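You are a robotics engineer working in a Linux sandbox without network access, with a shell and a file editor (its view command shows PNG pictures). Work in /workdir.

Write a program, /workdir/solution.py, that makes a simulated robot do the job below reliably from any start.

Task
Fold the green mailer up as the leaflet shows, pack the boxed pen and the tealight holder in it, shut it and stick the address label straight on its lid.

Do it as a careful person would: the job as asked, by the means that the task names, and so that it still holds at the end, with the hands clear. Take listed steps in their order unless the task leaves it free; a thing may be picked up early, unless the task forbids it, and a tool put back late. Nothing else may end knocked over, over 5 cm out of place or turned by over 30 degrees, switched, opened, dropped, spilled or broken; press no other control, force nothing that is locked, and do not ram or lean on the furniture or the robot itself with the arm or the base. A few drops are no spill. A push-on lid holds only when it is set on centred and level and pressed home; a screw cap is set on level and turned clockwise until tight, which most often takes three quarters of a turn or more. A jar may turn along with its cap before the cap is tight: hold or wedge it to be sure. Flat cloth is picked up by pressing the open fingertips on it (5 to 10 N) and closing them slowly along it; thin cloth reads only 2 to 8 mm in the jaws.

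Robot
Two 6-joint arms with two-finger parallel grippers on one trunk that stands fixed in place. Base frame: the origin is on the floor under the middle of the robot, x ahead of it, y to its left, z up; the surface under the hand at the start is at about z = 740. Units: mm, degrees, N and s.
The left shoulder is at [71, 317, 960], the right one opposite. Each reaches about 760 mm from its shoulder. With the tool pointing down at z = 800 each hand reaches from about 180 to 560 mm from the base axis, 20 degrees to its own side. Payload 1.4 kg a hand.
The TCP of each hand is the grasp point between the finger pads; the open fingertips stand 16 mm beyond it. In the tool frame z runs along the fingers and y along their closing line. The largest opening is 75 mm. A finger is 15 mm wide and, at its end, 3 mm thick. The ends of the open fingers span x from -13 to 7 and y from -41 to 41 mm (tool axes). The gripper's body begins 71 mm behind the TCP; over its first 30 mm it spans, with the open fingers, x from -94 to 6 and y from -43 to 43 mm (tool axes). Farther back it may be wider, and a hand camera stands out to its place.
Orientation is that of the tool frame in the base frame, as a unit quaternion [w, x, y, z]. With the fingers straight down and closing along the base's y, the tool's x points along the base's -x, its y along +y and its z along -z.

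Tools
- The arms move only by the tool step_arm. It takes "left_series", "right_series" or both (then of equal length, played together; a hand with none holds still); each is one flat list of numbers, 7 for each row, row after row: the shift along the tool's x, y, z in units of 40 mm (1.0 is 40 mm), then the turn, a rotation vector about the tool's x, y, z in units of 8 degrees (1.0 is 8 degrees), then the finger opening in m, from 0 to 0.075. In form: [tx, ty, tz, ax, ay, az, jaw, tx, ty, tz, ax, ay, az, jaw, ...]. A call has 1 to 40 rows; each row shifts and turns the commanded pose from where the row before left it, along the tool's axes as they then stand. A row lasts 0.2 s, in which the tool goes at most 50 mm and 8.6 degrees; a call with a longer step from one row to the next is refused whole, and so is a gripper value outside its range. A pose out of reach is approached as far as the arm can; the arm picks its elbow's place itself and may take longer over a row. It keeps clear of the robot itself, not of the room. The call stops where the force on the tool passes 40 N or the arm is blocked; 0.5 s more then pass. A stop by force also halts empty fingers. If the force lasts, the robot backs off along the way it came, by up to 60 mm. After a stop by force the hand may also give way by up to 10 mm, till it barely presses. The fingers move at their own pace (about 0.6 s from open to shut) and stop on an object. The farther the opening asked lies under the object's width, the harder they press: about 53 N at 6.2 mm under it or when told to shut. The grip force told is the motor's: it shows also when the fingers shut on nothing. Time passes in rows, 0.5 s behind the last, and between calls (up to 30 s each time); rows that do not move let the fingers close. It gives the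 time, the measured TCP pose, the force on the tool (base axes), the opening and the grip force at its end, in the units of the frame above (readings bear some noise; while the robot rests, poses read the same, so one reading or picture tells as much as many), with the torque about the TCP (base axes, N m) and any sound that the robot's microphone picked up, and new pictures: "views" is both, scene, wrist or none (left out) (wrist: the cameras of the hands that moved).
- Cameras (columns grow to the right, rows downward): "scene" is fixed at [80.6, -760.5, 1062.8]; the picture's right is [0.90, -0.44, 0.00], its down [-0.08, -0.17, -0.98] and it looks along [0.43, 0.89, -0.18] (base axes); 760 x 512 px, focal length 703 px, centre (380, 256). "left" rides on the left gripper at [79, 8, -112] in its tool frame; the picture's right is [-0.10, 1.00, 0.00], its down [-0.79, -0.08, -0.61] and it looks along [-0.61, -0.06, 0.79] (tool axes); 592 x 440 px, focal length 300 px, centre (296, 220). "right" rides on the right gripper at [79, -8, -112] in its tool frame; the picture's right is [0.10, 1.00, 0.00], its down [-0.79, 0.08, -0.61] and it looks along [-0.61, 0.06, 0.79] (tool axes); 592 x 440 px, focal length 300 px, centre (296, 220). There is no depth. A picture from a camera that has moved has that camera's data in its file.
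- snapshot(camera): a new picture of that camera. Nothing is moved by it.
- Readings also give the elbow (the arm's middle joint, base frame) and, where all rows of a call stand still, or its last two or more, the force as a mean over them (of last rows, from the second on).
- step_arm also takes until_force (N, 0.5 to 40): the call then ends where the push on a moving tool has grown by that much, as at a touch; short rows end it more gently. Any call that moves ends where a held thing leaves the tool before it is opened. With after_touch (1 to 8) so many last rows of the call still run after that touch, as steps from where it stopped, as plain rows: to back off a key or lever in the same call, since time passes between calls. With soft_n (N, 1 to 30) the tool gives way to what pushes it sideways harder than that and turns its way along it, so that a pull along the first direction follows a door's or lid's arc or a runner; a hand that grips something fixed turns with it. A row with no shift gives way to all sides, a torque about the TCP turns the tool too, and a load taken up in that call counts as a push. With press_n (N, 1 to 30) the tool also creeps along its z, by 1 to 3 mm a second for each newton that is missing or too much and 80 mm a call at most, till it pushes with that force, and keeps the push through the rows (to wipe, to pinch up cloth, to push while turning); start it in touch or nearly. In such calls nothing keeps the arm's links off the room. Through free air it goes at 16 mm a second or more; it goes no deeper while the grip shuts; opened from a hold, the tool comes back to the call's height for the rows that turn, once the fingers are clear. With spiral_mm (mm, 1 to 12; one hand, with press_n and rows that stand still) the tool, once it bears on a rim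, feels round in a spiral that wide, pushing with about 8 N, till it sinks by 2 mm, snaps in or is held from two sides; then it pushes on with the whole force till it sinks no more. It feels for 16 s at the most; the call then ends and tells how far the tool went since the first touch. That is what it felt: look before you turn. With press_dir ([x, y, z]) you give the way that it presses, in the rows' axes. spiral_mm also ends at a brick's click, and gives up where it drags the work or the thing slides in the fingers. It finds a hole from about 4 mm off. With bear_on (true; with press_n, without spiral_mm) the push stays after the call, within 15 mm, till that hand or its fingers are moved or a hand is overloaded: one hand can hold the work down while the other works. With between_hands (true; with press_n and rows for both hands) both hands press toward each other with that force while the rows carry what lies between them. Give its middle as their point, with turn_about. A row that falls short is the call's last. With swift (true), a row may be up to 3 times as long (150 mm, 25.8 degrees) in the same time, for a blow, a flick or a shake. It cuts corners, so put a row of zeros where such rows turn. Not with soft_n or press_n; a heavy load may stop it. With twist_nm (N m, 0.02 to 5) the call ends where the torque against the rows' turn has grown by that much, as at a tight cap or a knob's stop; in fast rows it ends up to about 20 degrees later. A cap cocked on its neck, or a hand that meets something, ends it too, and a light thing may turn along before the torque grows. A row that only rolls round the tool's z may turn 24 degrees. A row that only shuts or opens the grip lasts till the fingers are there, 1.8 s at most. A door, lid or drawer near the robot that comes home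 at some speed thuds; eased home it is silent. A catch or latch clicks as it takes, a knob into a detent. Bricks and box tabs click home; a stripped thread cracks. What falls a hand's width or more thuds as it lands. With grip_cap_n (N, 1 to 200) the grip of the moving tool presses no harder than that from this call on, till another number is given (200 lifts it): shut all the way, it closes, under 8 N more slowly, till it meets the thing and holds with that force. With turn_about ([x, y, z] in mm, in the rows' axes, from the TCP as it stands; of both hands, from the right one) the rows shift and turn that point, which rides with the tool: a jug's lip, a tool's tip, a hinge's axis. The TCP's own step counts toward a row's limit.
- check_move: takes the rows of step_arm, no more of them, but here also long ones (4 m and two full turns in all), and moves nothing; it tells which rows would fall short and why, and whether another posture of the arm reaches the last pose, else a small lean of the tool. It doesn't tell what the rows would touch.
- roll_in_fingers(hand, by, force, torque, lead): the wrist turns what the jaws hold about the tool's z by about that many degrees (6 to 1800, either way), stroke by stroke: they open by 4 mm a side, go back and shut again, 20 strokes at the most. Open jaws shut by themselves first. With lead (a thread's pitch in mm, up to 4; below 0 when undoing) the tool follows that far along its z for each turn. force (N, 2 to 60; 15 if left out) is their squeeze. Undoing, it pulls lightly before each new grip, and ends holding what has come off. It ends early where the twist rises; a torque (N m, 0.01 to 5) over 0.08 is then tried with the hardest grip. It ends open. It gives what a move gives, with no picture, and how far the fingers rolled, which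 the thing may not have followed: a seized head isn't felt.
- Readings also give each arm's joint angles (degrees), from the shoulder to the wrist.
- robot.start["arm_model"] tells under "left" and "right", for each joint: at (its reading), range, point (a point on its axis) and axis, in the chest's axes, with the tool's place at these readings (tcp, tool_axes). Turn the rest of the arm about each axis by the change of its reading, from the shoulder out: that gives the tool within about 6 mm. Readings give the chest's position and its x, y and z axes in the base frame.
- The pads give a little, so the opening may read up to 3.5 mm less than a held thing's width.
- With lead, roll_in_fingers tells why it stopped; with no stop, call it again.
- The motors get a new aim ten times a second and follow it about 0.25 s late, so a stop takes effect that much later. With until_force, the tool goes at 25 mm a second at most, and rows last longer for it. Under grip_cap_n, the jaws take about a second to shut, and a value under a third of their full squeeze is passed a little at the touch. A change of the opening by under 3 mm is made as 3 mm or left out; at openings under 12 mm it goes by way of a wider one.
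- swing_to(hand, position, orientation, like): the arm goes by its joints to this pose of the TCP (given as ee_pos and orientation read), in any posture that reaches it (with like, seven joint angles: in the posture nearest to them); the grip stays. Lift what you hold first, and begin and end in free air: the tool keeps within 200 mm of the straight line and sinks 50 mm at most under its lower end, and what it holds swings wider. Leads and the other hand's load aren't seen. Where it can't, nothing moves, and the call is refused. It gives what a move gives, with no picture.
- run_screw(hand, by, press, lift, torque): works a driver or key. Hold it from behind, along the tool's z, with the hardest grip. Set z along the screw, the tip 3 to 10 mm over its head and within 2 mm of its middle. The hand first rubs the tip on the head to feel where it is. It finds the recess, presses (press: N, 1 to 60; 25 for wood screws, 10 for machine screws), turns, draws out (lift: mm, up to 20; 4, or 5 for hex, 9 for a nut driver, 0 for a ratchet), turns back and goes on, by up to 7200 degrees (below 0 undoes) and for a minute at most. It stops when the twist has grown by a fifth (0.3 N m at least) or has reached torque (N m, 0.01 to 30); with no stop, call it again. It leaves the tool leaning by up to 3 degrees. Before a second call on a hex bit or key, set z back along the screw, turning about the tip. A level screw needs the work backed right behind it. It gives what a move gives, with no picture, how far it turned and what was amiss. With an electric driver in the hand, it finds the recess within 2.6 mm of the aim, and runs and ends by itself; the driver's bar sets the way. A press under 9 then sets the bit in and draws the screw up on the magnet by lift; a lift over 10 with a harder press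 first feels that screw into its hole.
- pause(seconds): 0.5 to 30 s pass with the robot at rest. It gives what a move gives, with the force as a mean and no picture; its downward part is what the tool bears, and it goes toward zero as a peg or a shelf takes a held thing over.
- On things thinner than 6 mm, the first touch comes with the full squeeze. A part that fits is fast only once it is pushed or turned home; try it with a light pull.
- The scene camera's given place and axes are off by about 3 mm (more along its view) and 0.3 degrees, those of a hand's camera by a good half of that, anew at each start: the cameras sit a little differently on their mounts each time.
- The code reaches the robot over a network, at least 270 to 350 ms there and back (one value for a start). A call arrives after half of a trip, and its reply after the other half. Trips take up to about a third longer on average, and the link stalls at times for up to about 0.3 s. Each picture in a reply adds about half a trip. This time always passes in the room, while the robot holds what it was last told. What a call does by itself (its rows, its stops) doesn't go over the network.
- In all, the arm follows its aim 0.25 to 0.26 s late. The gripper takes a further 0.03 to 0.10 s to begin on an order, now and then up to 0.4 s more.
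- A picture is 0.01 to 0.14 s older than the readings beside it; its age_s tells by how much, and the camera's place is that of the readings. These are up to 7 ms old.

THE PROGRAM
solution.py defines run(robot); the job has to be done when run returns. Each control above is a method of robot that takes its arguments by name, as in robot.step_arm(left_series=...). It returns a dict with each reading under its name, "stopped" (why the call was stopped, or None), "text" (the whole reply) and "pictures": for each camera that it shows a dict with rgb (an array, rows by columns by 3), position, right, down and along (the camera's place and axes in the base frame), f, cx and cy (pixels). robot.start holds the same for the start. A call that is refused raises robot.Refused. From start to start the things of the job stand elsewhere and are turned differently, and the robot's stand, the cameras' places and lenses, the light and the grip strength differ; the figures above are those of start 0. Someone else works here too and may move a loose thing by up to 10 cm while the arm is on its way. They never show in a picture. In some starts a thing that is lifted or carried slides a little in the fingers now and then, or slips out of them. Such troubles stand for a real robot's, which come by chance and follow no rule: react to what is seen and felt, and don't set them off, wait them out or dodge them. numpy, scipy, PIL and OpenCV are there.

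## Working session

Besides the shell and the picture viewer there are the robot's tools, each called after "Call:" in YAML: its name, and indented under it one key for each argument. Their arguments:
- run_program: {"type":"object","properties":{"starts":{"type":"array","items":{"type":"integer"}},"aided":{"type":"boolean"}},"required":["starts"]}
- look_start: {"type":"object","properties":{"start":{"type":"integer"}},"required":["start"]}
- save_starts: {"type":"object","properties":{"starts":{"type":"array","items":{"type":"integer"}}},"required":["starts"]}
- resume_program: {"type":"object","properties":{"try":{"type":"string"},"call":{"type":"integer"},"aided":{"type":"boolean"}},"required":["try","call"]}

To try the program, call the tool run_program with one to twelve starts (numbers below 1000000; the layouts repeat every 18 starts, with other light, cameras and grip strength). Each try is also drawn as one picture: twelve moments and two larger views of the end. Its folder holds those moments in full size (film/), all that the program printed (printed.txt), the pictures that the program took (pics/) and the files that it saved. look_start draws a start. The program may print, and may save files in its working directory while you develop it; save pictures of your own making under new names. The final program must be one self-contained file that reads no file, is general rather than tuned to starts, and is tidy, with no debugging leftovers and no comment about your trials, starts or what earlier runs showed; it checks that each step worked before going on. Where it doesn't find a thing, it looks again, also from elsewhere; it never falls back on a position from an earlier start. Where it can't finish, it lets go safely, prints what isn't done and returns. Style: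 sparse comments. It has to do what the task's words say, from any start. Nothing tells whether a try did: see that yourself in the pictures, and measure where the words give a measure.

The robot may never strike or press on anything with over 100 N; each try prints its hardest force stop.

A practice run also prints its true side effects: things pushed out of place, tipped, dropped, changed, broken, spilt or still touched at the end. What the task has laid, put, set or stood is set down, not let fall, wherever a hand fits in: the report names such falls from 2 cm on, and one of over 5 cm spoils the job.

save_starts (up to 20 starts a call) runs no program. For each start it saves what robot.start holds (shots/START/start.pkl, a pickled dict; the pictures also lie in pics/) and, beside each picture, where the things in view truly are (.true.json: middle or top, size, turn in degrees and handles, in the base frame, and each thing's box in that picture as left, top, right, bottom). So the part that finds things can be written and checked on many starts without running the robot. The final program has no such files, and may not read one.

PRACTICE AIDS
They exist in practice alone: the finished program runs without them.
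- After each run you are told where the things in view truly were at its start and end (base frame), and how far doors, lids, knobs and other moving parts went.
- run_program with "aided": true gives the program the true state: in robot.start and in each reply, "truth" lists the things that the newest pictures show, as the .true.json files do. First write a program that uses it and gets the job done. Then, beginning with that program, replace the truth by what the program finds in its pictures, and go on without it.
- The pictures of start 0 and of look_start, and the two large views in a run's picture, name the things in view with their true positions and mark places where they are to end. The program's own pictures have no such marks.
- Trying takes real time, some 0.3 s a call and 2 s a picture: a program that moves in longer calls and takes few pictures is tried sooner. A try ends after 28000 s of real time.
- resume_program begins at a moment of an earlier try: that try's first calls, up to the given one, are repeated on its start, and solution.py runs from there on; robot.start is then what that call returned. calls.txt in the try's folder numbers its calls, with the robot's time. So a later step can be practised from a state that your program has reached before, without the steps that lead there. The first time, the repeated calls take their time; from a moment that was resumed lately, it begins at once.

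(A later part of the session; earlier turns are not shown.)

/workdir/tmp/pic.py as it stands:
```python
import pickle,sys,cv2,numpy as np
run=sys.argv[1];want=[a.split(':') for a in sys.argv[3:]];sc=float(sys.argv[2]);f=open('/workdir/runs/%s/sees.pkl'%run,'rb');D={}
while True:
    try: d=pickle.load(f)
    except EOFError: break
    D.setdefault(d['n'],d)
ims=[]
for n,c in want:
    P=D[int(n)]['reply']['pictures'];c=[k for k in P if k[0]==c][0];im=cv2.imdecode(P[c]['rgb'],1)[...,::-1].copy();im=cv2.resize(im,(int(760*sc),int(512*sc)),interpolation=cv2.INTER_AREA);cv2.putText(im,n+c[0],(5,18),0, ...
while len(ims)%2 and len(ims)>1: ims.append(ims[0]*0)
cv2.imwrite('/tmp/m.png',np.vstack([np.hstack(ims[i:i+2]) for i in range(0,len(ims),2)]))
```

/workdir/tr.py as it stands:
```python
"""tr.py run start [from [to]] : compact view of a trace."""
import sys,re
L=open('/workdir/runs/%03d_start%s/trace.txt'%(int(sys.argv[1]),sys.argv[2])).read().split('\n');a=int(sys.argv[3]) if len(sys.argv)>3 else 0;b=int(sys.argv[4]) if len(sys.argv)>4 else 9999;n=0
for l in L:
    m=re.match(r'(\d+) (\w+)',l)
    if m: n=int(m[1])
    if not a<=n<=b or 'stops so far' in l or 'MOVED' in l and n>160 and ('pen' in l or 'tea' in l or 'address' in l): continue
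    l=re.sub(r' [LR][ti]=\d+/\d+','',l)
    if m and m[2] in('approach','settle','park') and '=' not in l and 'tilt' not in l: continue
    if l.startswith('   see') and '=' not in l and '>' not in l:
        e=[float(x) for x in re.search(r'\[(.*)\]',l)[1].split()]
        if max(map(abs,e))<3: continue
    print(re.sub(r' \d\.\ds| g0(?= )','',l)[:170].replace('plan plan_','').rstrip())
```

```bash
cd /workdir && cat src/60_walls.py src/65_sides.py src/90_run.py
```

```text
# ---------------------------------------------------------------- the back and the front wall

WALLS = {'back': 1, 'front': -1}


def pinch(u, v, slant, camera):
    """A hand that has a panel of the flat blank between its fingers; it comes from the right, slanting to the base."""
    z = -vec(cosd(slant), np.sign(v) * sind(slant), 0)
    x = camera * vec(-sind(slant), np.sign(v) * cosd(slant), 0)
    return touch((u, v, CARD / 2), np.c_[x, np.cross(z, x), z])


EAR_PINCH = {'back': pinch(130, 107, 26, -1), 'front': pinch(128, -105, 38, 1)}
WALL_PINCH = pinch(86, 100, 41, 1)
# Angle of the wall, angle of the ear that leads it, push downward, share of the way to the next place.
TURNS = {'back': [(0, 40, 3, 0), (30, 35, 4, .2), (60, 28, 5, .5), (80, 10, 6, .7), (92, -3, 7, .8), (105, -25, 9, .9),
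                  (125, -38, 13, 1), (140, -42, 15, 1), (150, -44, 17, 1)],
         'front': [(0, 40, 3, 0), (30, 26, 4, .2), (60, 20, 5, .5), (80, 8, 6, .7), (92, -3, 7, .8), (105, -10, 9, .9),
                   (130, -12, 13, 1)]}
STANDS = 52
BACK_AGAIN = [(125, -34, 5), (105, -22, 2), (92, -16, 1), (75, -16, 0)]
FLATTEN = [(145, 3, -16), (153, 3, -18), (160, 2, -19), (166, 2, -21), (171, 1, -23)]


def by_ear(wall, angle, ear, down=0.0):
    return folded(f'right_{wall}_ear', **{wall: angle, f'right_{wall}_ear': ear}) @ EAR_PINCH[wall], 0, -down * UP


def press_way(wall):
    R = stance(-90, 20, -15) if wall == 'back' else stance(-90, 25, -5)
    return [(touch((55, 86 * WALLS[wall], z), R), 0, -down * UP) for z, down in ((35, 0), (8, 0), (4, 0), (4, 14))]


def pry_way(wall, force=7.0):
    """A pad pushes on the ear's edge and takes it up by friction: hover, way in, way up, way out."""
    def at(u, z, push=FREE, a=0):
        return touch((u, 86 * WALLS[wall], z), stance(-104, 9 - 0.3 * a, -4), 5, -25), 50, push

    def arc(a, radius, push):
        return at(EAR_U + radius * cosd(a), 1 + radius * sind(a), -push * vec(cosd(a), 0, sind(a)), a)

    way_in = [at(158, 6), at(158, 0, (0, 0, -3)), at(158, 0, (0, 0, -4)), at(145, 0, (-1.5, 0, -4)),
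              at(147, 0, (2 - force, 0, -3.5)), at(148, 0, (-1 - force, 0, -2.5))]
    return at(165, 30), way_in, [arc(a, 53, force) for a in range(0, 51, 5)], [arc(50, 54, 0), arc(50, 62, 0), at(165, 30)]


def scoop_way(wall):
    """The lower finger goes under the raised ear and lifts it."""
    R, (u, v, _) = by_ear(wall, 0, 40)[0][:3, :3], apply(EAR_PINCH[wall], TIP)
    ear = f'right_{wall}_ear'
    points = [(170, v, 22), (158, v, 7), (143, v, 6.5)]
    points += [apply(folded(ear, **{ear: a}), (r, v, 0)) for a, r in ((22, 142), (32, 139), (40, 135), (41, u))]
    pushes = [FREE] * 3 + [(0, 0, 1), (-1, 0, 1), (-2, 0, 1), (-2, 0, 0)]
    return [(touch(point, R, 0, -15), 30, push) for point, push in zip(points, pushes)]


def on_front(angle, gap=3.0, push=FREE):
    point = apply(folded('front', front=angle), (30, -HALF_V - 57, CARD / 2 - gap))
    return touch(point, stance(-90, *ramp(angle, [(140, 4, -25), (171, 12, -15)]))), 0, push


def by_wall(angle, down=0.0):
    return folded('back', back=angle) @ WALL_PINCH, 0, -down * UP


def back_hold(hand):
    """Square to a wall that leans far back, the outer finger would meet the desk."""
    angle = hand.rig.track.angle('back')
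    stop = touch(apply(by_wall(angle)[0], TIP), by_wall(max(angle, 74))[0][:3, :3]), 0, FREE
    return [backed(stop, 55, 40), backed(stop, 0, 40), stop]


def ear_hold(hand, wall='back'):
    stop = by_ear(wall, hand.rig.track.angle(wall), hand.rig.track.angle(f'{hand.side}_{wall}_ear'))
    return [backed(stop, 45, 35), backed(stop, 0, 35), stop]


def front_hold(hand):
    wall = folded('front', front=hand.rig.track.angle('front'))
    stop = touch(apply(wall, (45, -HALF_V - 35, CARD / 2)), stance(0, 20)), 0, FREE
    return [raised(stop, 55, 35), raised(stop, 0, 35), stop]


def lifting(wall):
    hover, way_in, way_up, _ = pry_way(wall)
    back = 75 * (wall == 'front')
    scenes = [Scene([hover, way_in[1], way_up[-1]], press_way(wall)[-1:], back=back),
              Scene(scoop_way(wall)[::2], press_way(wall)[-1:], back=back)]
    return [(side, scenes) for side in SIDE]


def turn_scenes(wall):
    scenes = [Scene([by_ear(wall, a, ear)], share=share, sway=1.5, **{'back': 72, wall: a}) for a, ear, _, share in TURNS[wall][1:]]
    scenes += [Scene(share=share, sway=1.5, **{'back': 72, wall: 30}) for share in (0.1, 0.35)]
    if wall == 'back':
        return scenes + [Scene([by_ear(wall, a, ear), backed(by_ear(wall, a, ear), 45 * (a < 80), 30)], back=a) for a, ear, _ in BACK_AGAIN[1::2]]
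    return scenes + [Scene([by_ear(wall, 130, -12), backed(by_ear(wall, 130, -12), 70, 35)],
                           [on_front(127, 35), on_front(171, 3, -24 * UP), on_front(145, 3, -16 * UP), raised(on_front(95, 12), 25, 0)], back=70, front=130)]


def take_ear(hand, wall):
    rig, helper, ear = hand.rig, hand.other, f'{hand.side}_{wall}_ear'
    approach(helper, press_way(wall)[0])
    helper.move(press_way(wall)[1:], 7)
    rig.holder = helper.side
    rig.track.expect(wall, 0, 1)
    for force in (7, 7, 9, 6, 10):
        if rig.track.angle(ear) > 8:
            break
        hover, way_in, way_up, way_out = pry_way(wall, force)
        approach(hand, hover)
        hand.move(way_in, 5)
        hand.move(way_up)
        hand.move(way_out, views='both')
        see(rig, {ear: 12})
    way = scoop_way(wall)
    approach(hand, way[0])
    hand.move(way[1:2], 8)
    rig.settle(hand.side)
    hand.move(way[2:3], 5)
    hand.move(way[3:], 6)
    hand.move([by_ear(wall, 0, 40)] * 3, 6)
    rig.track.expect(ear, 40, 2)
    rig.holder = None
    helper.move(press_way(wall)[2::-1])
    rig.park(helper.side)
    hand.check_hold('ear')


def turn_wall(wall, hand):
    """Takes an ear and turns the wall over by it; the mailer goes along to where there is room for that."""
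    standing = hand.rig.track.angle(wall)
    if standing > STANDS:
        hand.rig.park(hand.other.side)
        take_hold(hand, functools.partial(ear_hold, wall=wall))
    else:
        take_ear(hand, wall)
    start, table = hand.rig.track.place.copy(), [row for row in TURNS[wall][1:] if row[0] > standing or standing <= STANDS]
    goal = best_place(hand.rig, hand.side, turn_scenes(wall))[1]
    for rows in filter(None, (table[:2], table[2:4], table[4:])):
        hand.move([by_ear(wall, *row[:3]) for row in rows], 8, [start + row[3] * (goal - start) for row in rows])
        hand.rig.track.expect(wall, rows[-1][0] - 3, 2.5)
        hand.check_hold('ear')


def raise_back(rig):
    if rig.track.angle('back') > STANDS:
        return
    side, place, _ = plan(rig, lifting('back'), {}, then=turn_scenes('back'))
    slide(rig, place)
    hand = Hand(rig, side)
    turn_wall('back', hand)
    hand.move([by_ear('back', *row) for row in BACK_AGAIN], 8, views='both')
    see(rig, {'back': 74, f'{side}_back_ear': -17, f'{OTHER[side]}_back_ear': -4, f'{side}_wing': 0}, 15)
    carry(hand, plan(rig, lifting('front'), {'back': 72}, [(ear_hold, hand)], turn_scenes('front'))[1])
    rig.let_go(side, 30, 45, views='both')
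    see(rig, {'back': 69, f'{side}_back_ear': -13}, 6)
    if rig.track.angle('back') <= STANDS:
        raise Failed('the back wall did not stay up')


def raise_front(rig):
    standing = rig.track.angle('front')
    if standing > 80:
        return
    tasks = lifting('front') if standing <= STANDS else [(side, turn_scenes('front')) for side in SIDE]
    side = arrange(rig, tasks, {'back': 66, 'front': standing}, [ear_hold, back_hold], turn_scenes('front'))
    hand, helper = Hand(rig, side), Hand(rig, OTHER[side])
    turn_wall('front', hand)
    rig.track.expect(f'{side}_front_ear', -9, 3)
    see(rig, {f'{helper.side}_front_ear': -3, 'back': 66}, 10, ('scene', helper.side))
    approach(helper, on_front(rig.track.angle('front'), 35))
    a = rig.track.angle('front')
    for ahead in (5, 8, 10):
        helper.move([on_front(a, 8), on_front(a, 3, (0, 3, -4)), on_front(a + 3, 3, (0, ahead, -13))], 8)
        if rig.miss(helper.side) < 19:
            break
        helper.move([on_front(a, 15)])
    rig.let_go(side, 35, 70)
    helper.press([on_front(a, 3, (0, v, z)) for a, v, z in FLATTEN], 31)
    helper.move([on_front(160, 3, (0, 1, -12)), on_front(140, 3, (0, 2, -8)), on_front(120, 3, (0, 2, -3)), on_front(104),
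                 raised(on_front(95, 12), 25, 0)], views='both')
    see(rig, {'front': 86, 'left_front_ear': -21, 'right_front_ear': -21, 'back': 66}, 14, (side,))
    if rig.track.angle('front') <= 80:
        raise Failed('the front wall did not stay up')
# ---------------------------------------------------------------- the side walls

# Angle of the outer wall, of the inner wall to it, lean of the tool outward and to the front, jaw, push outward and upward.
ROLL = [(0, 0, 36, 22, 8, 0, 0), (15, 8, 36, 24, 12, -.7, 1), (30, 15, 38, 28, 20, -1, 1), (45, 18, 40, 32, 30, -1.5, .5),
        (60, 22, 38, 36, 42, -2, 0), (75, 32, 33, 39, 58, -2, -.7), (86, 52, 28, 42, 72, -2.3, -2), (90, 78, 22, 42, 72, -3, -3.5),
        (90, 100, 18, 42, 66, -3.5, -5.5), (90, 120, 13, 42, 52, -3, -5.5), (90, 140, 8, 42, 39, -2, -4.5)]
# Angle of an ear, lean of the tool outward and to the back.
EAR_LEANS = {'back': [(-80, 5, 25), (-10, 36, 0), (90, 36, -10), (160, 36, -22)],
             'front': [(-80, 5, -30), (-10, 36, -12), (90, 36, -3), (160, 36, 16)]}
OUTER_FACE = 99.6
LATCHED = {'outer': 89.7, 'top': 80, 'inner': 99, 'front_ear': 89.5, 'back_ear': 89.5}


def latched(*sides):
    return {'front': 88.5, 'back': 88.5, **{f'{side}_{name}': a for side in sides for name, a in LATCHED.items()}}


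OPEN_BOX = latched('left', 'right')


def is_latched(rig, side):
    return rig.track.fixed[FOLDS.index(side + '_inner')]


def expect_wall(hand, *angles):
    for name, angle in zip(('outer', 'top', 'inner'), angles):
        hand.rig.track.expect(f'{hand.side}_{name}', angle, 5)


def ear_way(wall, standing, rest):
    """A closed finger sweeps an ear round its upright crease: hover, way in, the stroke, way out."""
    ear, s = f'right_{wall}_ear', WALLS[wall]

    def at(a, gap=4.0, force=0.0, away=0.0):
        F = folded(ear, **{wall: standing, ear: a})
        point = apply(F, (EAR_U + 42 + 25 * away, s * (HALF_V + 19), -gap)) + UP * 60 * away
        return touch(point, stance(-170, *ramp(a, EAR_LEANS[wall]))), 0, F[:3, 2] * force

    stroke = [at(a, 4, 0.088 * np.clip(a - rest, 0, 0.4 * (a - min(rest, 0)) + 9))
              for a in (rest, *range(-75, 151, 15), 158) if a == rest or a > rest + 8]
    return at(rest, 20, 0, 1), at(rest, 20), stroke, [at(120), at(95), at(70), (shifted(at(60, 12)[0], (35, 0, 60)), 0, FREE)]


def nudge_way():
    """A closed finger pushes the front wall upright again."""
    def at(a, up=0.0, force=0.0):
        F = folded('front', front=a)
        return touch(apply(F, (70, -HALF_V - 56, -4)) + up * UP, stance(-170, 36, -16)), 0, F[:3, 2] * force

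    return [at(66, 35), at(68), at(80), at(90, 0, 1.5), at(98, 0, 3), at(98, 0, 3), at(86), at(72), at(70, 35)]


def lid_way(lid):
    """A closed finger bends a lid that leans forward so far back that it stays upright."""
    def at(a, gap=2.0, force=0.0):
        F = folded('lid', back=88, lid=a)
        return touch(apply(F, (55, 205, CARD + gap)), stance(0, 20, -38)), 0, -F[:3, 2] * force

    far = -19 - 0.7 * lid
    return [at(lid, 30), at(lid), at(far / 2, 2, 3), at(far, 2, 5), at(far, 2, 5), at(0), at(0, 30)]


def rolling(k, out=0.0, up=0.0):
    """The leading finger lies on the inner wall and rolls it over; the other one comes to back the outer wall."""
    outer, inner, lean, front, jaw, *push = ROLL[k]
    point = vec(HALF_U + out, 20, CARD / 2 + up)
    for length, a in ((69.1, outer), (6.6, outer + inner / 2), (48, outer + inner), (-2.8, outer + inner + 90)):
        point += length * vec(cosd(a), 0, sind(a))
    return touch(point, ry(lean) @ stance(-90, 0, -front), 0, jaw / 2 + 1.5), jaw, (push[0], 0, push[1])


def clamping(gap, lean, jaw, up=0.0, deep=52.0):
    """The fingers astride the double wall, leaning inward so that only their tips press on it."""
    point = vec(OUTER_FACE, 20, 70) + deep * vec(sind(lean), 0, -cosd(lean)) - gap / 2 * vec(cosd(lean), 0, sind(lean))
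    return touch(point, ry(-lean) @ stance(-90, 0, -42)), jaw, up * UP


def astride(down=0.0, jaw=0.0):
    return touch((95, -26, 45), stance(-90, 0, -32)), jaw, -down * UP


def side_hold(hand):
    return [raised(astride(), 45, 35), astride(0, 35), astride()]


def tilted(stop):
    return pose(UP * 15, ry(6)) @ stop[0], 0, FREE


def side_scenes(held, to_the_end, **folds):
    scenes = []
    for wall in WALLS:
        hover, way_in, stroke, _ = ear_way(wall, 86, -14)
        scenes.append(Scene([hover, (blend(hover[0], way_in[0], 0.5), 0, FREE), way_in, stroke[6], stroke[-1]], [held], **folds))
    return scenes + [Scene([rolling(0, 34, 25), rolling(0, 0, 18), rolling(3)], [tilted(held), held], **folds),
                     Scene([rolling(6), rolling(10)], [held], **folds),
                     Scene([clamping(12, 7, 12, -32), raised(clamping(9, 0, 9), 68, 30)], [held] * to_the_end, **folds)]


def push_ears(hand):
    rig = hand.rig
    for wall in WALLS:
        ear = f'{hand.side}_{wall}_ear'
        for tries in range(4):
            if rig.track.angle(ear) > 66:
                break
            if tries == 3:
                raise Failed('an ear does not stay in')
            approach(hand, ear_way(wall, rig.track.angle(wall), rig.track.angle(ear))[0])
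            _, way_in, stroke, way_out = ear_way(wall, rig.track.angle(wall), rig.track.angle(ear))
            hand.move([way_in])
            hand.move(stroke)
            hand.move(way_out, 16, views='both')
            see(rig, {ear: 84, wall: 84}, 3, span=20 - min(rig.track.angle(ear), 0))


def straighten_lid(hand):
    """The wing of a lid that leans forward is in the way of the side flap."""
    if hand.rig.track.angle('lid') > 4:
        approach(hand, lid_way(hand.rig.track.angle('lid'))[0])
        hand.move(lid_way(hand.rig.track.angle('lid'))[1:], 8, views='both')
        see(hand.rig, {'lid': 0}, 4)


def roll_side(hand, held, loose, upright):
    """The helper tilts the mailer so that a finger gets under the flap; held, loose and upright are its stops."""
    rig, helper = hand.rig, hand.other
    approach(hand, rolling(0, 34, 25))
    rig.holder = None
    helper.move([loose, tilted(loose)])
    hand.move([rolling(0, 34, 18), rolling(0, 0, 18)], 10)
    helper.move([loose, held], views='both')
    rig.holder = helper.side
    see(rig, {f'{hand.side}_outer': 5}, 4)
    for rows in ((1, 2), (3, 4), (5, 6), (7, 8), (9, 10)):
        hand.move([rolling(k) for k in rows])
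        if rig.miss(hand.side) > 36:
            hand.move([rolling(k, 10) for k in range(rows[0] - 1, 2, -1)] + [rolling(3, 45, 25)])
            expect_wall(hand, 45, 25, 5)
            raise Failed(f'the {hand.side} wall does not roll over')
        if rows[-1] == 6:
            helper.move([upright])
    expect_wall(hand, 89, 78, 100)


def latch(hand):
    """Squeezes the foot of the double wall and presses on its top till the tabs drop into their slots."""
    rig = hand.rig
    rig.holder, clicks = None, rig.clicks
    for jaw, squeeze in ((0, 17), (12, 200), (0, 23), (0, 14)):
        with contextlib.suppress(Failed):
            hand.move([clamping(34, 3, 34, 0, 46), clamping(24, 7, 24, 2), clamping(16, 7, 16, 3)], 5)
            hand.move([clamping(14, 7, jaw, 3)] * 4, grip_cap_n=squeeze)
            for lean, down in ((7, 20), (5, 29), (2, 32)):
                if rig.clicks == clicks:
                    hand.move([clamping(12, lean, jaw, -down)] * 2)
        with contextlib.suppress(Failed):
            hand.move([clamping(12, 2, jaw, -8), clamping(12, 0, jaw), clamping(12, 0, 16)], views='both', grip_cap_n=200)
        if rig.clicks > clicks:
            rig.track.fix(latched(hand.side))
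            see(rig, slid=3)
            return
        see(rig, slid=3)
    expect_wall(hand, 45, 50, 52)
    raise Failed(f'the tabs of the {hand.side} wall did not click home')


def first_side(rig):
    if is_latched(rig, 'left') or is_latched(rig, 'right'):
        return
    folds, lying_folds = {'front': 86, 'back': 85}, {'front': 86, 'back': 64}
    scenes = side_scenes(by_wall(85, 10), True, **folds) + [
        Scene((), back_hold(Hand(rig, 'left')), **lying_folds), Scene(nudge_way()[:5:2], [by_wall(85)], **folds),
        Scene([astride(), raised(astride(), 45, 35)], **latched('right'))]
    begun = [side for side in SIDE if max(rig.track.angle(f'{side}_{wall}_ear') for wall in WALLS) > 40]
    side = arrange(rig, [(side, scenes) for side in begun or SIDE], lying_folds, [front_hold, back_hold])
    hand, helper = Hand(rig, side), Hand(rig, OTHER[side])
    rig.park(side)
    take_hold(helper, back_hold)
    helper.move([by_wall(85, 10)] * 2, 8, views='both')
    rig.holder = helper.side
    see(rig, {'back': 84, f'{helper.side}_back_ear': 0}, 5)
    straighten_lid(hand)
    push_ears(hand)
    hand.travel(nudge_way()[0])
    hand.move(nudge_way()[1:], 8)
    rig.track.expect('front', 87, 3)
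    roll_side(hand, by_wall(82, 12), by_wall(80), by_wall(90, 12))
    latch(hand)
    rig.let_go(helper.side, 35, 55)
    rig.let_go(side, 30, up=68)


def second_side(rig):
    if is_latched(rig, 'left') and is_latched(rig, 'right'):
        return
    helper = Hand(rig, 'left' if is_latched(rig, 'left') else 'right')
    hand, folds = helper.other, latched('left')
    rig.park(hand.side)
    take_hold(helper, side_hold, 4)
    way = on_the_way([astride(10), raised(astride(), 45, 30)], True, **folds)
    carry(helper, best_place(rig, hand.side, side_scenes(astride(12), False, **folds) + way)[1])
    helper.move([astride(10)])
    rig.holder = helper.side
    straighten_lid(hand)
    push_ears(hand)
    roll_side(hand, astride(12), astride(), astride(12))
    rig.let_go(helper.side, 30, up=45)
    rig.park(helper.side)
    latch(hand)
    rig.let_go(hand.side, 30, up=68)
# ---------------------------------------------------------------- the job


def pack_pen(rig):
    arrange(rig, [('left', pack_scenes() + shut_scenes())], OPEN_BOX, [side_hold])
    pack(rig, PEN)


STEPS = [('find the things', survey), ('raise the back wall', raise_back), ('raise the front wall', raise_front),
         ('fold the first side wall', first_side), ('fold the second side wall', second_side),
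         ('pack the pen', pack_pen), ('pack the tealight holder', lambda rig: pack(rig, TEALIGHT)),
         ('shut the lid', close_lid), ('stick on the label', label), ('clear the hands', lambda rig: rig.park(*SIDE))]


def withdraw(rig):
    """Lets go of everything but the label, and takes the hands away."""
    rig.holder = None
    with contextlib.suppress(Failed):
        put_back(rig)
    for side in SIDE:
        jaw = 0 if side == 'right' and rig.slant is not None else min(rig.gap(side) + 25, 75)
        for back, up in ((55, 0), (30, 40), (0, 55), (0, 0)) * bool(apart(rig.aim(side), PARK[side])[0] > 40):
            with contextlib.suppress(Failed):
                rig.let_go(side, jaw, back, up, grip_cap_n=200)
                break
    for side in 2 * list(SIDE):
        with contextlib.suppress(Failed):
            rig.park(side)


def attempt(rig, step, tries=4):
    for k in range(tries):
        try:
            if k and rig.desk and rig.slant is None:
                review(rig)
            return step(rig)
        except Failed as trouble:
            print('Trouble:', trouble)
            withdraw(rig)
    raise Failed


def run(robot):
    rig = Rig(robot)
    for k, (_, step) in enumerate(STEPS):
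        try:
            attempt(rig, step)
        except Failed:
            with contextlib.suppress(Failed):
                if rig.slant is not None:
                    return_label(rig)
            withdraw(rig)
            print('Not done:', '; '.join(name for name, _ in STEPS[k:]))
            return
    print('The mailer is packed, shut and labelled.')
```

```bash
cd /workdir && python3 tr.py 105 203 140 160 | cut -c1-200; echo; python3 tr.py 105 202 186 212 | cut -c1-200; echo; grep -n "held thing" runs/105_start199/trace.txt | cut -c1-150
```

```text
140 roll_side:1828 L e -8,5,-2 F -4,3,-1 g8 dM 0,-4,-1 tilt 5
141 roll_side:1829 R e 5,-1,-5 F 2,7,7 g2 dM 0,-3,-1 tilt 1 back=81 Lo=5 Lt=3 Li=3
   see roll_side:1831 err [ 1.1 -1.  -0.1] Lt=-1/3 Rt=-3/1 L>-4,-5,0 R>-4,0,0
142 roll_side:1833 L e -6,5,1 F -4,1,-1 g20 dM 0,2,-1 tilt 1 Lo=19 Lt=15 Li=14
143 roll_side:1833 L e 2,3,3 F -2,2,0 g42 dM -1,1,0 tilt 1 Lo=58 Li=9
144 roll_side:1833 L e 1,0,-3 F -3,0,4 g72 dM -1,1,0 tilt 1 Lo=90 Lt=32 Li=14
145 roll_side:1839 R e 1,-1,-5 F 1,5,7 g2 dM -1,1,0 tilt 2 back=89
146 roll_side:1833 L e 10,-8,-8 F -1,0,2 g65 dM -1,1,0 tilt 1 Lt=95 Li=11
147 roll_side:1833 L e 1,-4,-4 F -3,-2,2 g39 dM 0,2,-1 Lt=99 Li=43 Ro=0
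148 latch:1849 L e 10,5,10 F 0,2,0 g19 dM 3,1,-2 Lbe=93 Lfe=93 Lt=76 Li=93 Rbe=-1
149 latch:1850 L e 9,5,9 F -1,-2,1 g18 dM 3,1,-2 Lt=74 Li=96
150 latch:1853 L e 6,5,4 F -2,-5,22 g16 dM 3,1,-2 Lt=70 Li=102
151 latch:1853 L e 1,0,-5 F 0,-3,28 g15 dM 3,1,-2 Lbe=90 Lfe=90 Li=104
152 latch:1853 L e -2,-1,-6 F 2,0,31 g14 dM 3,1,-2
  ! 153 stopped in row 2 (left hand): the force on the tool passed its limit at 40 N (the readings are from after the stop); the commanded FL [-0.7, 0.9, 0.4] FR [2.4, 0.
153 latch:1855 L e 0,0,0 F -1,-1,0 g9 dM 5,1,-2 Lt=74
   see latch:1860 err [-0.2 -1.9 -0. ] Rt=-3/1 L>-2,-8,0
  ! 154 heard: click, click
154 latch:1849 L e 0,-2,0 F 2,3,-4 g14 dM -1,2,0 Lt=81 Li=98
  ! 155 stopped in row 4 (left hand): the held thing left the tool;
156 latch:1850 L e 3,1,3 F -1,0,1 g12 dM 1,3,0 tilt 1
  ! 157 stopped in row 3 (left hand): the held thing left the tool;
158 latch:1855 L e -1,0,-1 F 2,2,-2 g16 dM 1,2,0 Lt=85 Li=93
   see latch:1858 err [-0.  -0.3 -0.3] Rt=-3/1
159 let_go:1061 R e 0,-1,-2 F 0,-1,-1 g35 dM 0,0,0
160 let_go:1061 L e -2,-1,-2 F 2,3,-2 g30 dM -1,1,-1
== fold the first side wall done: call 160 t 536

189 take:2008 L e -1,3,2 F -1,-4,3 g75 dM -6,0,0
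190 take:2009 L e -1,2,0 F 0,0,1 g55 dM -6,0,0
191 take:2013 L e 0,1,0 F 1,-1,-2 g55 dM -6,0,0
   see approach:1378 err [ 6.  -0.6 -0.3]
193 set_down:2034 L e -1,0,-2 F -2,-4,2 g55 dM -6,1,0
196 set_down:2038 L e -2,-2,-4 F 2,1,4 g55 dM -6,1,0
197 set_down:2042 L e -1,-1,-3 F 1,0,-1 g68 dM -6,1,0
198 set_down:2044 L e 1,1,-1 F 0,1,-1 g68 dM -6,1,0
   see pack:2056 err [ 5.7 -2.  -0.4]
TROUBLE @198 the tealight holder is not in the box <lambda>:2412 pack:2058
199 let_go:1061 L e 2,0,0 F -1,1,-2 g75 dM -6,2,0
201 review:1389 L e 0,-1,-1 F -1,0,1 dM -6,2,0
202 review:1389 L e 0,0,0 F 0,-2,-1 dM -6,2,0
203 review:1389 L e 0,2,1 F 1,2,0 dM -6,2,0
205 review:1389 R e 0,1,-1 F 0,-2,1 dM -6,2,0
206 review:1389 R e 1,2,-1 F 0,0,0 dM -6,2,0
207 review:1389 R e 2,1,0 F -2,2,0 dM -6,2,0
   see review:1393 err [ 6.7 -0.  -0.3]
   see review:1393 err [ 7.  -0.  -0.3]
210 take:1996 L e 1,1,-2 F -3,-2,0 g75 dM -7,0,0
211 seek:1978 L e 1,0,1 F -5,-4,-5 g75 dM -7,0,0
212 take:1996 L e 0,0,-1 F 0,0,1 g75 dM -7,0,0
   see pack:2056 err [ 7.7  1.2 -0. ]
== pack the tealight holder done: call 212 t 668
   plan plan:1493 left 2.2 417,47,-87 way 0
   plan plan:1493 right 5.1 393,33,-82 way 1

216:  ! 170 stopped in row 5 (left hand): the held thing left the tool; 
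218:TROUBLE @170 stopped in row 5 (left hand): the held thing left the tool;  pack_pen:2407 pack:2050 take:2013 move:1052
```

```bash
cd /workdir && cat src/70_pack.py src/50_look.py; python3 tr.py 105 199 160 200 | cut -c1-200
```

```text
# ---------------------------------------------------------------- packing

# Width, jaw opening to take it and to leave it, where it is set down along v, and its outline as balls.
GOODS = {PEN: (40, 68, 50, 14, grid([-58, 0, 58], [0], [-4], [22])), TEALIGHT: (56, 75, 68, -22, grid([0], [0], [-4], [29]))}


def over_box(thing, R, z, jaw=0.0, push=FREE, ahead=0.0):
    return touch((0, GOODS[thing][3] + ahead, z), R), jaw, push


def shove_way():
    return [(touch((0, v, z), stance(0, 20, back)), 0, FREE)
            for v, z, back in ((10, 45, -13), (-22, 42, -8), (-22, 12, -8), (16, 12, -15), (16, 12, -15), (7, 12, -15), (2, 112, -13))]


def pack_scenes():
    return [Scene([over_box(thing, R, z) for z in (8, 107)], **OPEN_BOX)
            for thing, R in ((PEN, stance(0, 20, -13)), (TEALIGHT, stance(-90, 0, -22)))]


def plan_grasp(rig, thing, place, foot):
    """The pose in which the left hand takes a thing, and its stance in the box."""
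    if thing is PEN:
        pairs = [(rz(place[2] + turn) @ mirrored('left', pose(R=stance(camera, out, back)))[:3, :3], stance(camera, out, -13),
                  abs(back) + abs(out - 20) / 2)
                 for turn in (0, 180) for camera in (0, 180) for out in (-10, 5, 20, 32) for back in (-14, -7, 0, 7, 14)]
    else:
        pairs = [(rz(turn) @ stance(-90, 0, back), stance(-90, 0, back), abs(back + 22) / 2)
                 for turn in range(0, 360, 15) for back in (-12, -22, -34)]

    def merit(pair):
        taking, leaving, oddness = pair
        T = np.array([touch((*place[:2], DESK + foot + z), taking) for z in (4, 70)]
                     + [rig.track.M @ mirrored('left', over_box(thing, leaving, z)[0]) for z in (8, 107)])
        balls = joined(arm_parts('left', T, 60)[2:-1])
        room = min(rig.desk.distance(balls).min(), card_distance(rig.track.frames(), balls).min())
        return -want(14, 5, solve_arm('left', T)[1].min()) - want(6, 5, room) - oddness / 30

    taking, leaving, _ = max(pairs, key=merit)
    return touch((*place[:2], DESK + foot + 4 + 16 * abs(taking[2, 1])), taking), leaving


def footing(rig, place):
    """How high a thing at this place stands over the desk."""
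    if (np.abs(apply(inv(lying(rig.places[TRAY])), (*place[:2], DESK))[:2]) < (85, 100)).all():
        return TRAY_TOP
    return CARD if in_box(rig, place) else 0.0


def in_box(rig, place):
    return (np.abs(apply(inv(rig.track.M), (*place[:2], DESK))[:2]) < (90, 56)).all()


def spot(rig, thing, views, reach):
    """Looks for a thing round its last place; tells whether it is seen."""
    place = rig.places[thing]
    for reach in (reach, 15):
        place, found = thing.locate(views, rig.desk.wood, level(footing(rig, place) + thing.height), place, reach)
    if found:
        rig.places[thing] = place
    return found


def seek(rig, thing):
    """Looks all over the left arm's part of the desk."""
    views = []
    for x, y, lean, spin in OVERVIEWS:
        rig.travel('left', natural('left', vec(x, y, 1010), lean, spin), 75, views='both')
        views += rig.views()
        if spot(rig, thing, views, 500):
            return
    raise Failed(f'the {thing.name} was not found')


def take(rig, thing):
    """Picks a thing up with the left hand; gives the stance in which to set it down, or none if it lies in the box."""
    width, wide, _, _, outline = GOODS[thing]
    for _ in range(7):
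        planned = rig.places[thing]
        first, R = plan_grasp(rig, thing, planned, footing(rig, planned))

        def over(height):
            x, y, turn = rig.places[thing] - planned * UP
            return lying((x, y, (turn + 90) % 180 - 90), DESK + height) @ inv(lying(planned * vec(1, 1, 0))) @ first

        rig.travel('left', over(110 if in_box(rig, planned) else 70), wide, views='wrist')
        if not spot(rig, thing, rig.views(), 130):
            seek(rig, thing)
            continue
        if in_box(rig, rig.places[thing]):
            return None
        if np.linalg.norm((rig.places[thing] - planned)[:2]) > 15:
            continue
        before = rig.places[thing]
        rig.move('left', [(over(26), wide, FREE)], views='wrist')
        if spot(rig, thing, rig.views(), 130) and np.linalg.norm((rig.places[thing] - before)[:2]) < 7:
            rig.settle('left')
            rig.move('left', [(over(0), wide, FREE)], 6)
            rig.grip('left', 0, 6, grip_cap_n=22)
            if abs(rig.gap('left') - width) < 6:
                rig.taken_at = over(0)
                rig.arms['left'].load = [moved(inv(over(0)) @ lying(rig.places[thing], first[2, 3]), outline)]
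                rig.move('left', [(over(110), 0, FREE)], 20, watch=True)
                return R
            rig.grip('left', wide, grip_cap_n=200)
        rig.let_go('left', wide, up=45)
    raise Failed(f'the {thing.name} could not be picked up')


def put_back(rig):
    """Returns what the left hand still holds to where it was taken."""
    if rig.arms['left'].load and rig.gap('left') > 20:
        rig.move('left', [(shifted(rig.aim('left'), UP * max(DESK + 125 - rig.aim('left')[2, 3], 0)), 0, FREE)])
        rig.travel('left', shifted(rig.taken_at, UP * 60), pace=0.6)
        rig.move('left', [(rig.taken_at, 0, -2 * UP)], 6)
        rig.grip('left', 75, grip_cap_n=200)
    rig.arms['left'].load = []


def set_down(hand, thing, R):
    rig, (width, _, loose, _, _) = hand.rig, GOODS[thing]
    hand.check_hold(thing.name, width - 6)
    approach(hand, over_box(thing, R, 107), pace=0.6, watch=True)
    hand.move([over_box(thing, R, 34)], watch=True)
    rig.settle('left')
    hand.check_hold(thing.name, width - 6)
    for ahead in (0, -5, 5):
        hand.move([over_box(thing, R, z, 0, -down * UP, ahead) for z, down in ((30, 0), (10, 0), (8, 3))], 5)
        if apply(rig.tool('left'), TIP)[2] < DESK + 13:
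            break
    rig.arms['left'].load, rig.arms['left'].push = [], FREE
    rig.grip('left', loose, grip_cap_n=200)
    rig.places[thing] = vec(*apply(rig.track.M, (0, GOODS[thing][3], 0))[:2], rig.track.place[2])
    hand.move([over_box(thing, R, 45 if thing is PEN else 112, loose, FREE, ahead)], views=None if thing is PEN else 'both')


def pack(rig, thing):
    hand = Hand(rig, 'left')
    rig.park('right')
    R = take(rig, thing)
    if R is not None:
        set_down(hand, thing, R)
    if thing is PEN:
        hand.move(shove_way()[:3])
        hand.move(shove_way()[3:], 8, views='both')
    see(rig, slid=3, cameras=('left',))
    if not spot(rig, thing, [view for view in rig.views() if view.name == 'left'], 70) or not in_box(rig, rig.places[thing]):
        raise Failed(f'the {thing.name} is not in the box')
# ---------------------------------------------------------------- looking

CLOSE_UPS = ((0, 0, 0), (-25, 20, -85), (-20, -25, 85), (10, 25, 50), (-40, 0, 0), (5, -30, -50), (-30, 0, 60), (-30, 0, -60))
SPRINGS_BACK_TO = 104
OVERVIEWS = ((330, 120, 5, -70), (430, 90, 15, 0), (380, 330, 5, 85), (330, 420, 5, 30), (380, 330, 5, -85))


def see(rig, folds=None, slid=2.0, cameras=(), span=20, earlier=(), or_else=None):
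    """Brings the mailer's place up to date, and the folds that should now have these angles."""
    def refolded(angles):
        guess = copy.deepcopy(prior)
        for name, angle in angles.items():
            guess.expect(name, angle, 5)
        other = guess.after(views)
        return (guess, other) if other.score > best.score + 5 else (prior, best)

    views, prior = [*earlier, *rig.snap(*cameras)], rig.track
    folds = {name: angle for name, angle in (folds or {}).items() if not prior.fixed[FOLDS.index(name)]}
    before = {name: prior.angle(name) for name in folds}
    prior.loosen(slid, slid / 2, min(slid / 2, 1))
    for name, angle in folds.items():
        prior.expect(name, angle, 8)
    best = prior.after(views)
    if or_else:
        prior, best = refolded(or_else)
    if best.share < 0.7:
        elsewhere = prior.searched(views, 120, 35)
        other = elsewhere.after(views)
        if other.score > best.score + 10 and other.share > 0.5:
            prior, best = elsewhere, other
    for name, angle in folds.items():
        most = min(max(angle, before[name]) + span, LID_DOWN if name == 'lid' else max(angle + 8, SPRINGS_BACK_TO))
        least = max(min(angle, before[name]) - span, -90 if name.endswith(('ear', 'wing', 'lid', 'tuck')) else 0)
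        angle = best.scan(views, name, np.linspace(least, most, 2 + int(abs(most - least) / 6)))
        if abs(angle - best.angle(name)) > 7:
            prior, best = refolded({name: angle})
    rig.track = best
    return best.share > 0.35


def close_ups(rig, side, offset):
    """Poses within reach and in the clear from which a hand sees the mailer."""
    x, y, _ = apply(rig.track.M, (-30 * SIDE[side], 20, 0))
    point = vec(np.clip(x, 370, 440), SIDE[side] * max(SIDE[side] * y, 10), DESK)
    for pitch, roll, spin in CLOSE_UPS:
        T = touch(point, natural(side, point, -pitch)[:3, :3] @ DOWN @ rx(roll) @ rz(spin) @ DOWN) @ pose(offset)
        if joints_for(side, T, rig.track.error(side))[1] > 1 and rig.room(side, T, 75) > 30:
            yield T


def survey(rig):
    """Finds the flat blank, learns from it where hands and cameras truly are, and maps the desk."""
    rig.track = Tracker()
    views = rig.snap('scene')
    rig.track.x[PLACE] = 390, 0, -80
    rig.track = rig.track.searched([view for view in views if view.name == 'scene'], 240, 100)
    for view in views:
        rig.track = rig.track.after([view])

    def look_from(side, T, first=False):
        rig.travel(side, T, views='wrist')
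        views.extend(rig.views())
        if first:
            rig.track.mount[side] = camera_mount(views[-1], rig.track.mount[side], rig.gap(side))
        return see(rig, slid=0)

    rig.park('right', 'left')
    for side in SIDE:
        taken = 0
        for T in close_ups(rig, side, (0, 0, -115)):
            if taken < 6:
                taken += look_from(side, T, not taken)
        if taken < 3:
            raise Failed('the blank was not found')
        for x, y, lean, spin in OVERVIEWS:
            look_from(side, natural(side, vec(x, y * SIDE[side], 965), lean, spin))
        look_from(side, PARK[side])
    views.append(rig.snap('scene')[-1])
    for view in views:
        view.T = rig.track.camera(view)
    rig.desk = Desk(views, rig.track.M)
    rig.places = stock(views, rig.desk)


def approach(hand, stop, **options):
    """Goes to the first stop of a way and looks; follows if the mailer is not where it was."""
    for _ in range(3):
        before = hand.rig.track.place.copy()
        hand.travel(stop, views='both', **options)
        see(hand.rig)
        if off_by(hand.rig.track.place, before) < 14:
            return
    raise Failed('the mailer does not keep its place')


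def review(rig):
    """Measures the mailer's place and all its loose folds anew, from both sides."""
    views = []
    for side in SIDE:
        for T in itertools.islice(close_ups(rig, side, (60, 0, -190)), 3):
            rig.travel(side, T, 0, views='wrist')
            views += rig.views()
        rig.park(side)
    for span in (60, 20):
        see(rig, {name: min(angle, SPRINGS_BACK_TO - 8) for name, angle in rig.track.folds.items()}, 15, ('scene',), span, views)
    # A double wall that stands by itself has its tabs in their slots.
    for side in SIDE:
        if rig.track.angle(side + '_outer') > 80 and rig.track.angle(side + '_top') + rig.track.angle(side + '_inner') > 160:
            rig.track.fix(latched(side))
160 arrange:1505 R e 2,-2,-2 F 0,0,0 g35 dM 1,-6,1 Ri=98
161 arrange:1506 R e 1,1,1 F 1,-1,-2 g35 dM 1,-6,1
   see arrange:1507 err [-0.9  4.3 -0.9]
163 take:1996 L e 2,0,-1 F 0,1,1 g68 dM 1,-4,1
164 take:2005 L e 3,0,0 F 0,1,1 g68 dM 1,-4,1
168 take:2008 L e -2,2,0 F 0,1,2 g68 dM 1,-4,1
169 take:2009 L e -2,1,-1 F 0,0,0 g39 dM 1,-4,1
  ! 170 stopped in row 5 (left hand): the held thing left the tool;
170 take:2013 L e 0,0,0 F -2,-1,-1 g15 dM 1,-4,1
TROUBLE @170 stopped in row 5 (left hand): the held thing left the tool;  pack_pen:2407 pack:2050 take:2013 move:1052
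171 let_go:1061 L e 1,0,-1 F 1,-1,-2 g40 dM 1,-4,1
173 review:1389 L e -1,-2,-3 F -2,-1,1 dM 1,-4,1
174 review:1389 L e -1,1,1 F 0,-1,0 dM 1,-4,1
175 review:1389 L e 0,0,0 F -1,0,-1 dM 1,-4,1
177 review:1389 R e 0,-1,0 F 2,-2,1 dM 1,-4,1
178 review:1389 R e 0,0,-1 F 2,-1,-1 dM 1,-4,1
179 review:1389 R e 1,1,0 F -1,1,1 dM 1,-4,1
   see review:1393 err [-1.5  4.2 -0.9]
   see review:1393 err [-1.8  4.2 -0.9]
   plan plan:1493 left 3.2 407,24,-90 way 0
182 take:1996 L e 1,1,0 F 2,0,-2 g68 dM 2,-4,1
183 take:2005 L e 1,0,-1 F -1,-3,1 g68 dM 2,-4,1
187 take:2008 L e -1,1,2 F 0,0,1 g68 dM 2,-4,1
188 take:2009 L e -1,0,1 F 1,0,0 g39 dM 2,-4,1
189 take:2013 L e -2,1,0 F 0,1,-2 g39 dM 2,-4,1
   see approach:1378 err [-1.3  4.4 -0.8]
192 set_down:2034 L e -1,-1,-2 F 1,1,1 g39 dM 1,-4,1
196 set_down:2038 L e 0,0,3 F 4,5,3 g39 dM 1,-4,1
197 set_down:2042 L e 1,1,3 F 0,-1,-1 g50 dM 1,-4,1
198 set_down:2044 L e 2,2,2 F 0,0,-2 g50 dM 1,-4,1
199 pack:2054 L e 0,0,1 F -2,-1,2 dM 1,-4,1  pen(-1,14,12 y1 t0) tea(-325,-48,19 y141 t0)
200 pack:2055 L e 0,1,0 F -2,-4,-2 dM 1,-4,1  pen(0,37,12 y-1 t0) tea(-325,-48,19 y141 t0)
   see pack:2056 err [-1.6  4.7 -0.9]
== pack the pen done: call 200 t 630
```

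```bash
cd /workdir && for d in runs/10[2-5]_start*; do n=$(grep -cE "^[0-9]+ take:[0-9]+ .* g(68|75)" $d/trace.txt); s=$(grep -c " seek:" $d/trace.txt); echo -n "$(basename $d):$n/$s "; done; echo; cat src/36_things.py; rm -f /tmp/m.png; python3 tmp/pic.py 105_start202 1 198:l
```

```text
102_start109:6/0 102_start110:6/0 102_start111:6/0 102_start112:7/0 102_start113:0/0 102_start114:3/0 102_start115:6/0 102_start116:6/0 102_start117:6/0 102_start118:6/0 102_start121:8/0 102_start125:6/0 103_start126:6/0 103_start127:6/0 103_start131:6/0 103_start133:6/0 103_start134:6/0 103_start136:6/0 103_start137:6/0 103_start138:6/0 103_start139:6/0 103_start140:6/0 103_start141:6/0 103_start142:0/0 104_start142:6/0 105_start198:6/0 105_start199:9/0 105_start200:6/0 105_start201:6/0 105_start202:8/1 105_start203:6/0 105_start204:8/0 105_start205:6/0 105_start206:6/0 105_start208:6/0 105_start213:6/0 105_start214:8/0 
# ---------------------------------------------------------------- the things on the desk

TRAY_TOP, FEEDER_TOP = 9.0, 75.0


def level(height):
    return pose(UP * (DESK + height))


def soft(x):
    return np.clip(x, 0, 1)


def paleness(off, light):
    """Grey, and not much darker than this."""
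    red, yellow, green = np.moveaxis(off, -1, 0)
    return soft((green - yellow - light) / 0.3) * soft((-0.04 - red) / 0.06) * soft((red + 0.45) / 0.1)


def plan_view(views, images, P):
    """The images' mean at a square grid of points; steep views count most."""
    total, count = 3e-5, 1e-4
    for view, image in zip(views, images):
        px, ray = view.pixel(P), view.T[:3, 3] - P
        weight = (ray[:, 2] ** 2 / (ray * ray).sum(1)) ** 3 * sample(view.clear, px)
        total, count = total + weight * sample(image, px), count + weight
    return np.float32(total / count).reshape(int(len(P) ** 0.5), -1)


class Thing:
    """Known by the colour of its top against a band round it; half is half its length and width, or its radius."""

    def __init__(self, name, half, height, least, likeness):
        self.name, self.half, self.height, self.least, self.likeness = name, vec(*half), height, least, likeness
        self.round = len(half) == 1

    def template(self, yaw, step):
        count = int((np.linalg.norm(self.half) + 10) / step)
        P = grid(*[step * np.arange(-count, count + 1)] * 2) @ rz(yaw)[:2, :2]
        beyond = np.linalg.norm(P, axis=1) - self.half if self.round else (np.abs(P) - self.half).max(1)
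        inside = soft(0.5 - beyond / 3)
        band, rim = soft(0.5 - (beyond - 8) / 3) - inside, inside * soft(0.5 + (beyond + 8) / 3)
        return np.float32((inside / inside.sum() + rim / rim.sum()) / 2 - band / band.sum()).reshape(2 * count + 1, -1)

    def locate(self, views, wood, plane, near, reach, shown=1.0):
        """The place (x, y, yaw) of its top in a plane, and whether it is there; only this share of it need show."""
        images = [np.float32(self.likeness(tint(view.rgb) - wood[view.name])) for view in views]
        place, yaws = vec(*near[:2], 0), np.arange(-180, 0, 7.5)
        for reach, step in ((reach, 3.0), (6, 0.75)):
            span = np.arange(-1, 1, step / (reach + self.half.max() + 24)) * (reach + self.half.max() + 24)
            P = grid(place[0] + span, place[1] + span, [0])
            plan, best = plan_view(views, images, apply(plane, P)), 0.0
            if not self.round:
                plan = cv2.morphologyEx(plan, cv2.MORPH_CLOSE, np.ones((2 * int(7 / step) + 1,) * 2))
            for yaw in [0.0] if self.round else yaws:
                score = cv2.filter2D(plan, -1, self.template(yaw, step), borderType=cv2.BORDER_CONSTANT)
                if score.max() > best:
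                    best, place = score.max(), vec(*P[score.argmax(), :2], yaw)
            yaws = place[2] + np.arange(-6, 6.1, 0.5)
        return place, best > self.least * shown


PEN = Thing('boxed pen', (67.5, 20), 17, 0.38, lambda off: soft((-0.44 - off[..., 1]) / 0.16))
TEALIGHT = Thing('tealight holder', (18.5,), 20, 0.52, lambda off: (paleness(off, -0.6) - soft(off[..., 0] / 0.1 + 0.2)) / 2)
LABEL = Thing('address label', (32, 43), 0, 0.58, lambda off: paleness(off, 0))
TRAY = Thing('tray', (81, 96), 0, 0.4, lambda off: soft((-0.06 - off[..., 0]) / 0.08) * soft((off[..., 0] + 0.62) / 0.1))


def enter(desk, places):
    sizes = {PEN: (68, 20, 28), TEALIGHT: (26, 26, 29), TRAY: (85, 100, TRAY_TOP), LABEL: (32, 43, FEEDER_TOP)}
    desk.furnish([(lying(places[thing]), vec(*half)) for thing, half in sizes.items()]
                 + [(lying(places[LABEL]) @ pose((0, 40, 0)), vec(60, 59, FEEDER_TOP))])


def stock(views, desk):
    """Finds the things, and enters them in the map of the desk."""
    places = {}
    for thing, foot in ((PEN, TRAY_TOP), (TEALIGHT, TRAY_TOP), (TRAY, TRAY_TOP), (LABEL, FEEDER_TOP)):
        near, reach = (places[PEN], 110) if thing is TRAY else ((450, 0), 620)
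        places[thing], found = thing.locate(views, desk.wood, level(foot + thing.height), near, reach)
        if not found:
            raise Failed(f'the {thing.name} was not found')
    ahead, behind = desk.distance(moved(lying(places[LABEL]), np.array([(0, -70, 20, 0), (0, 70, 20, 0)])))
    places[LABEL][2] += 180 * (ahead < behind)
    enter(desk, places)
    return places
```

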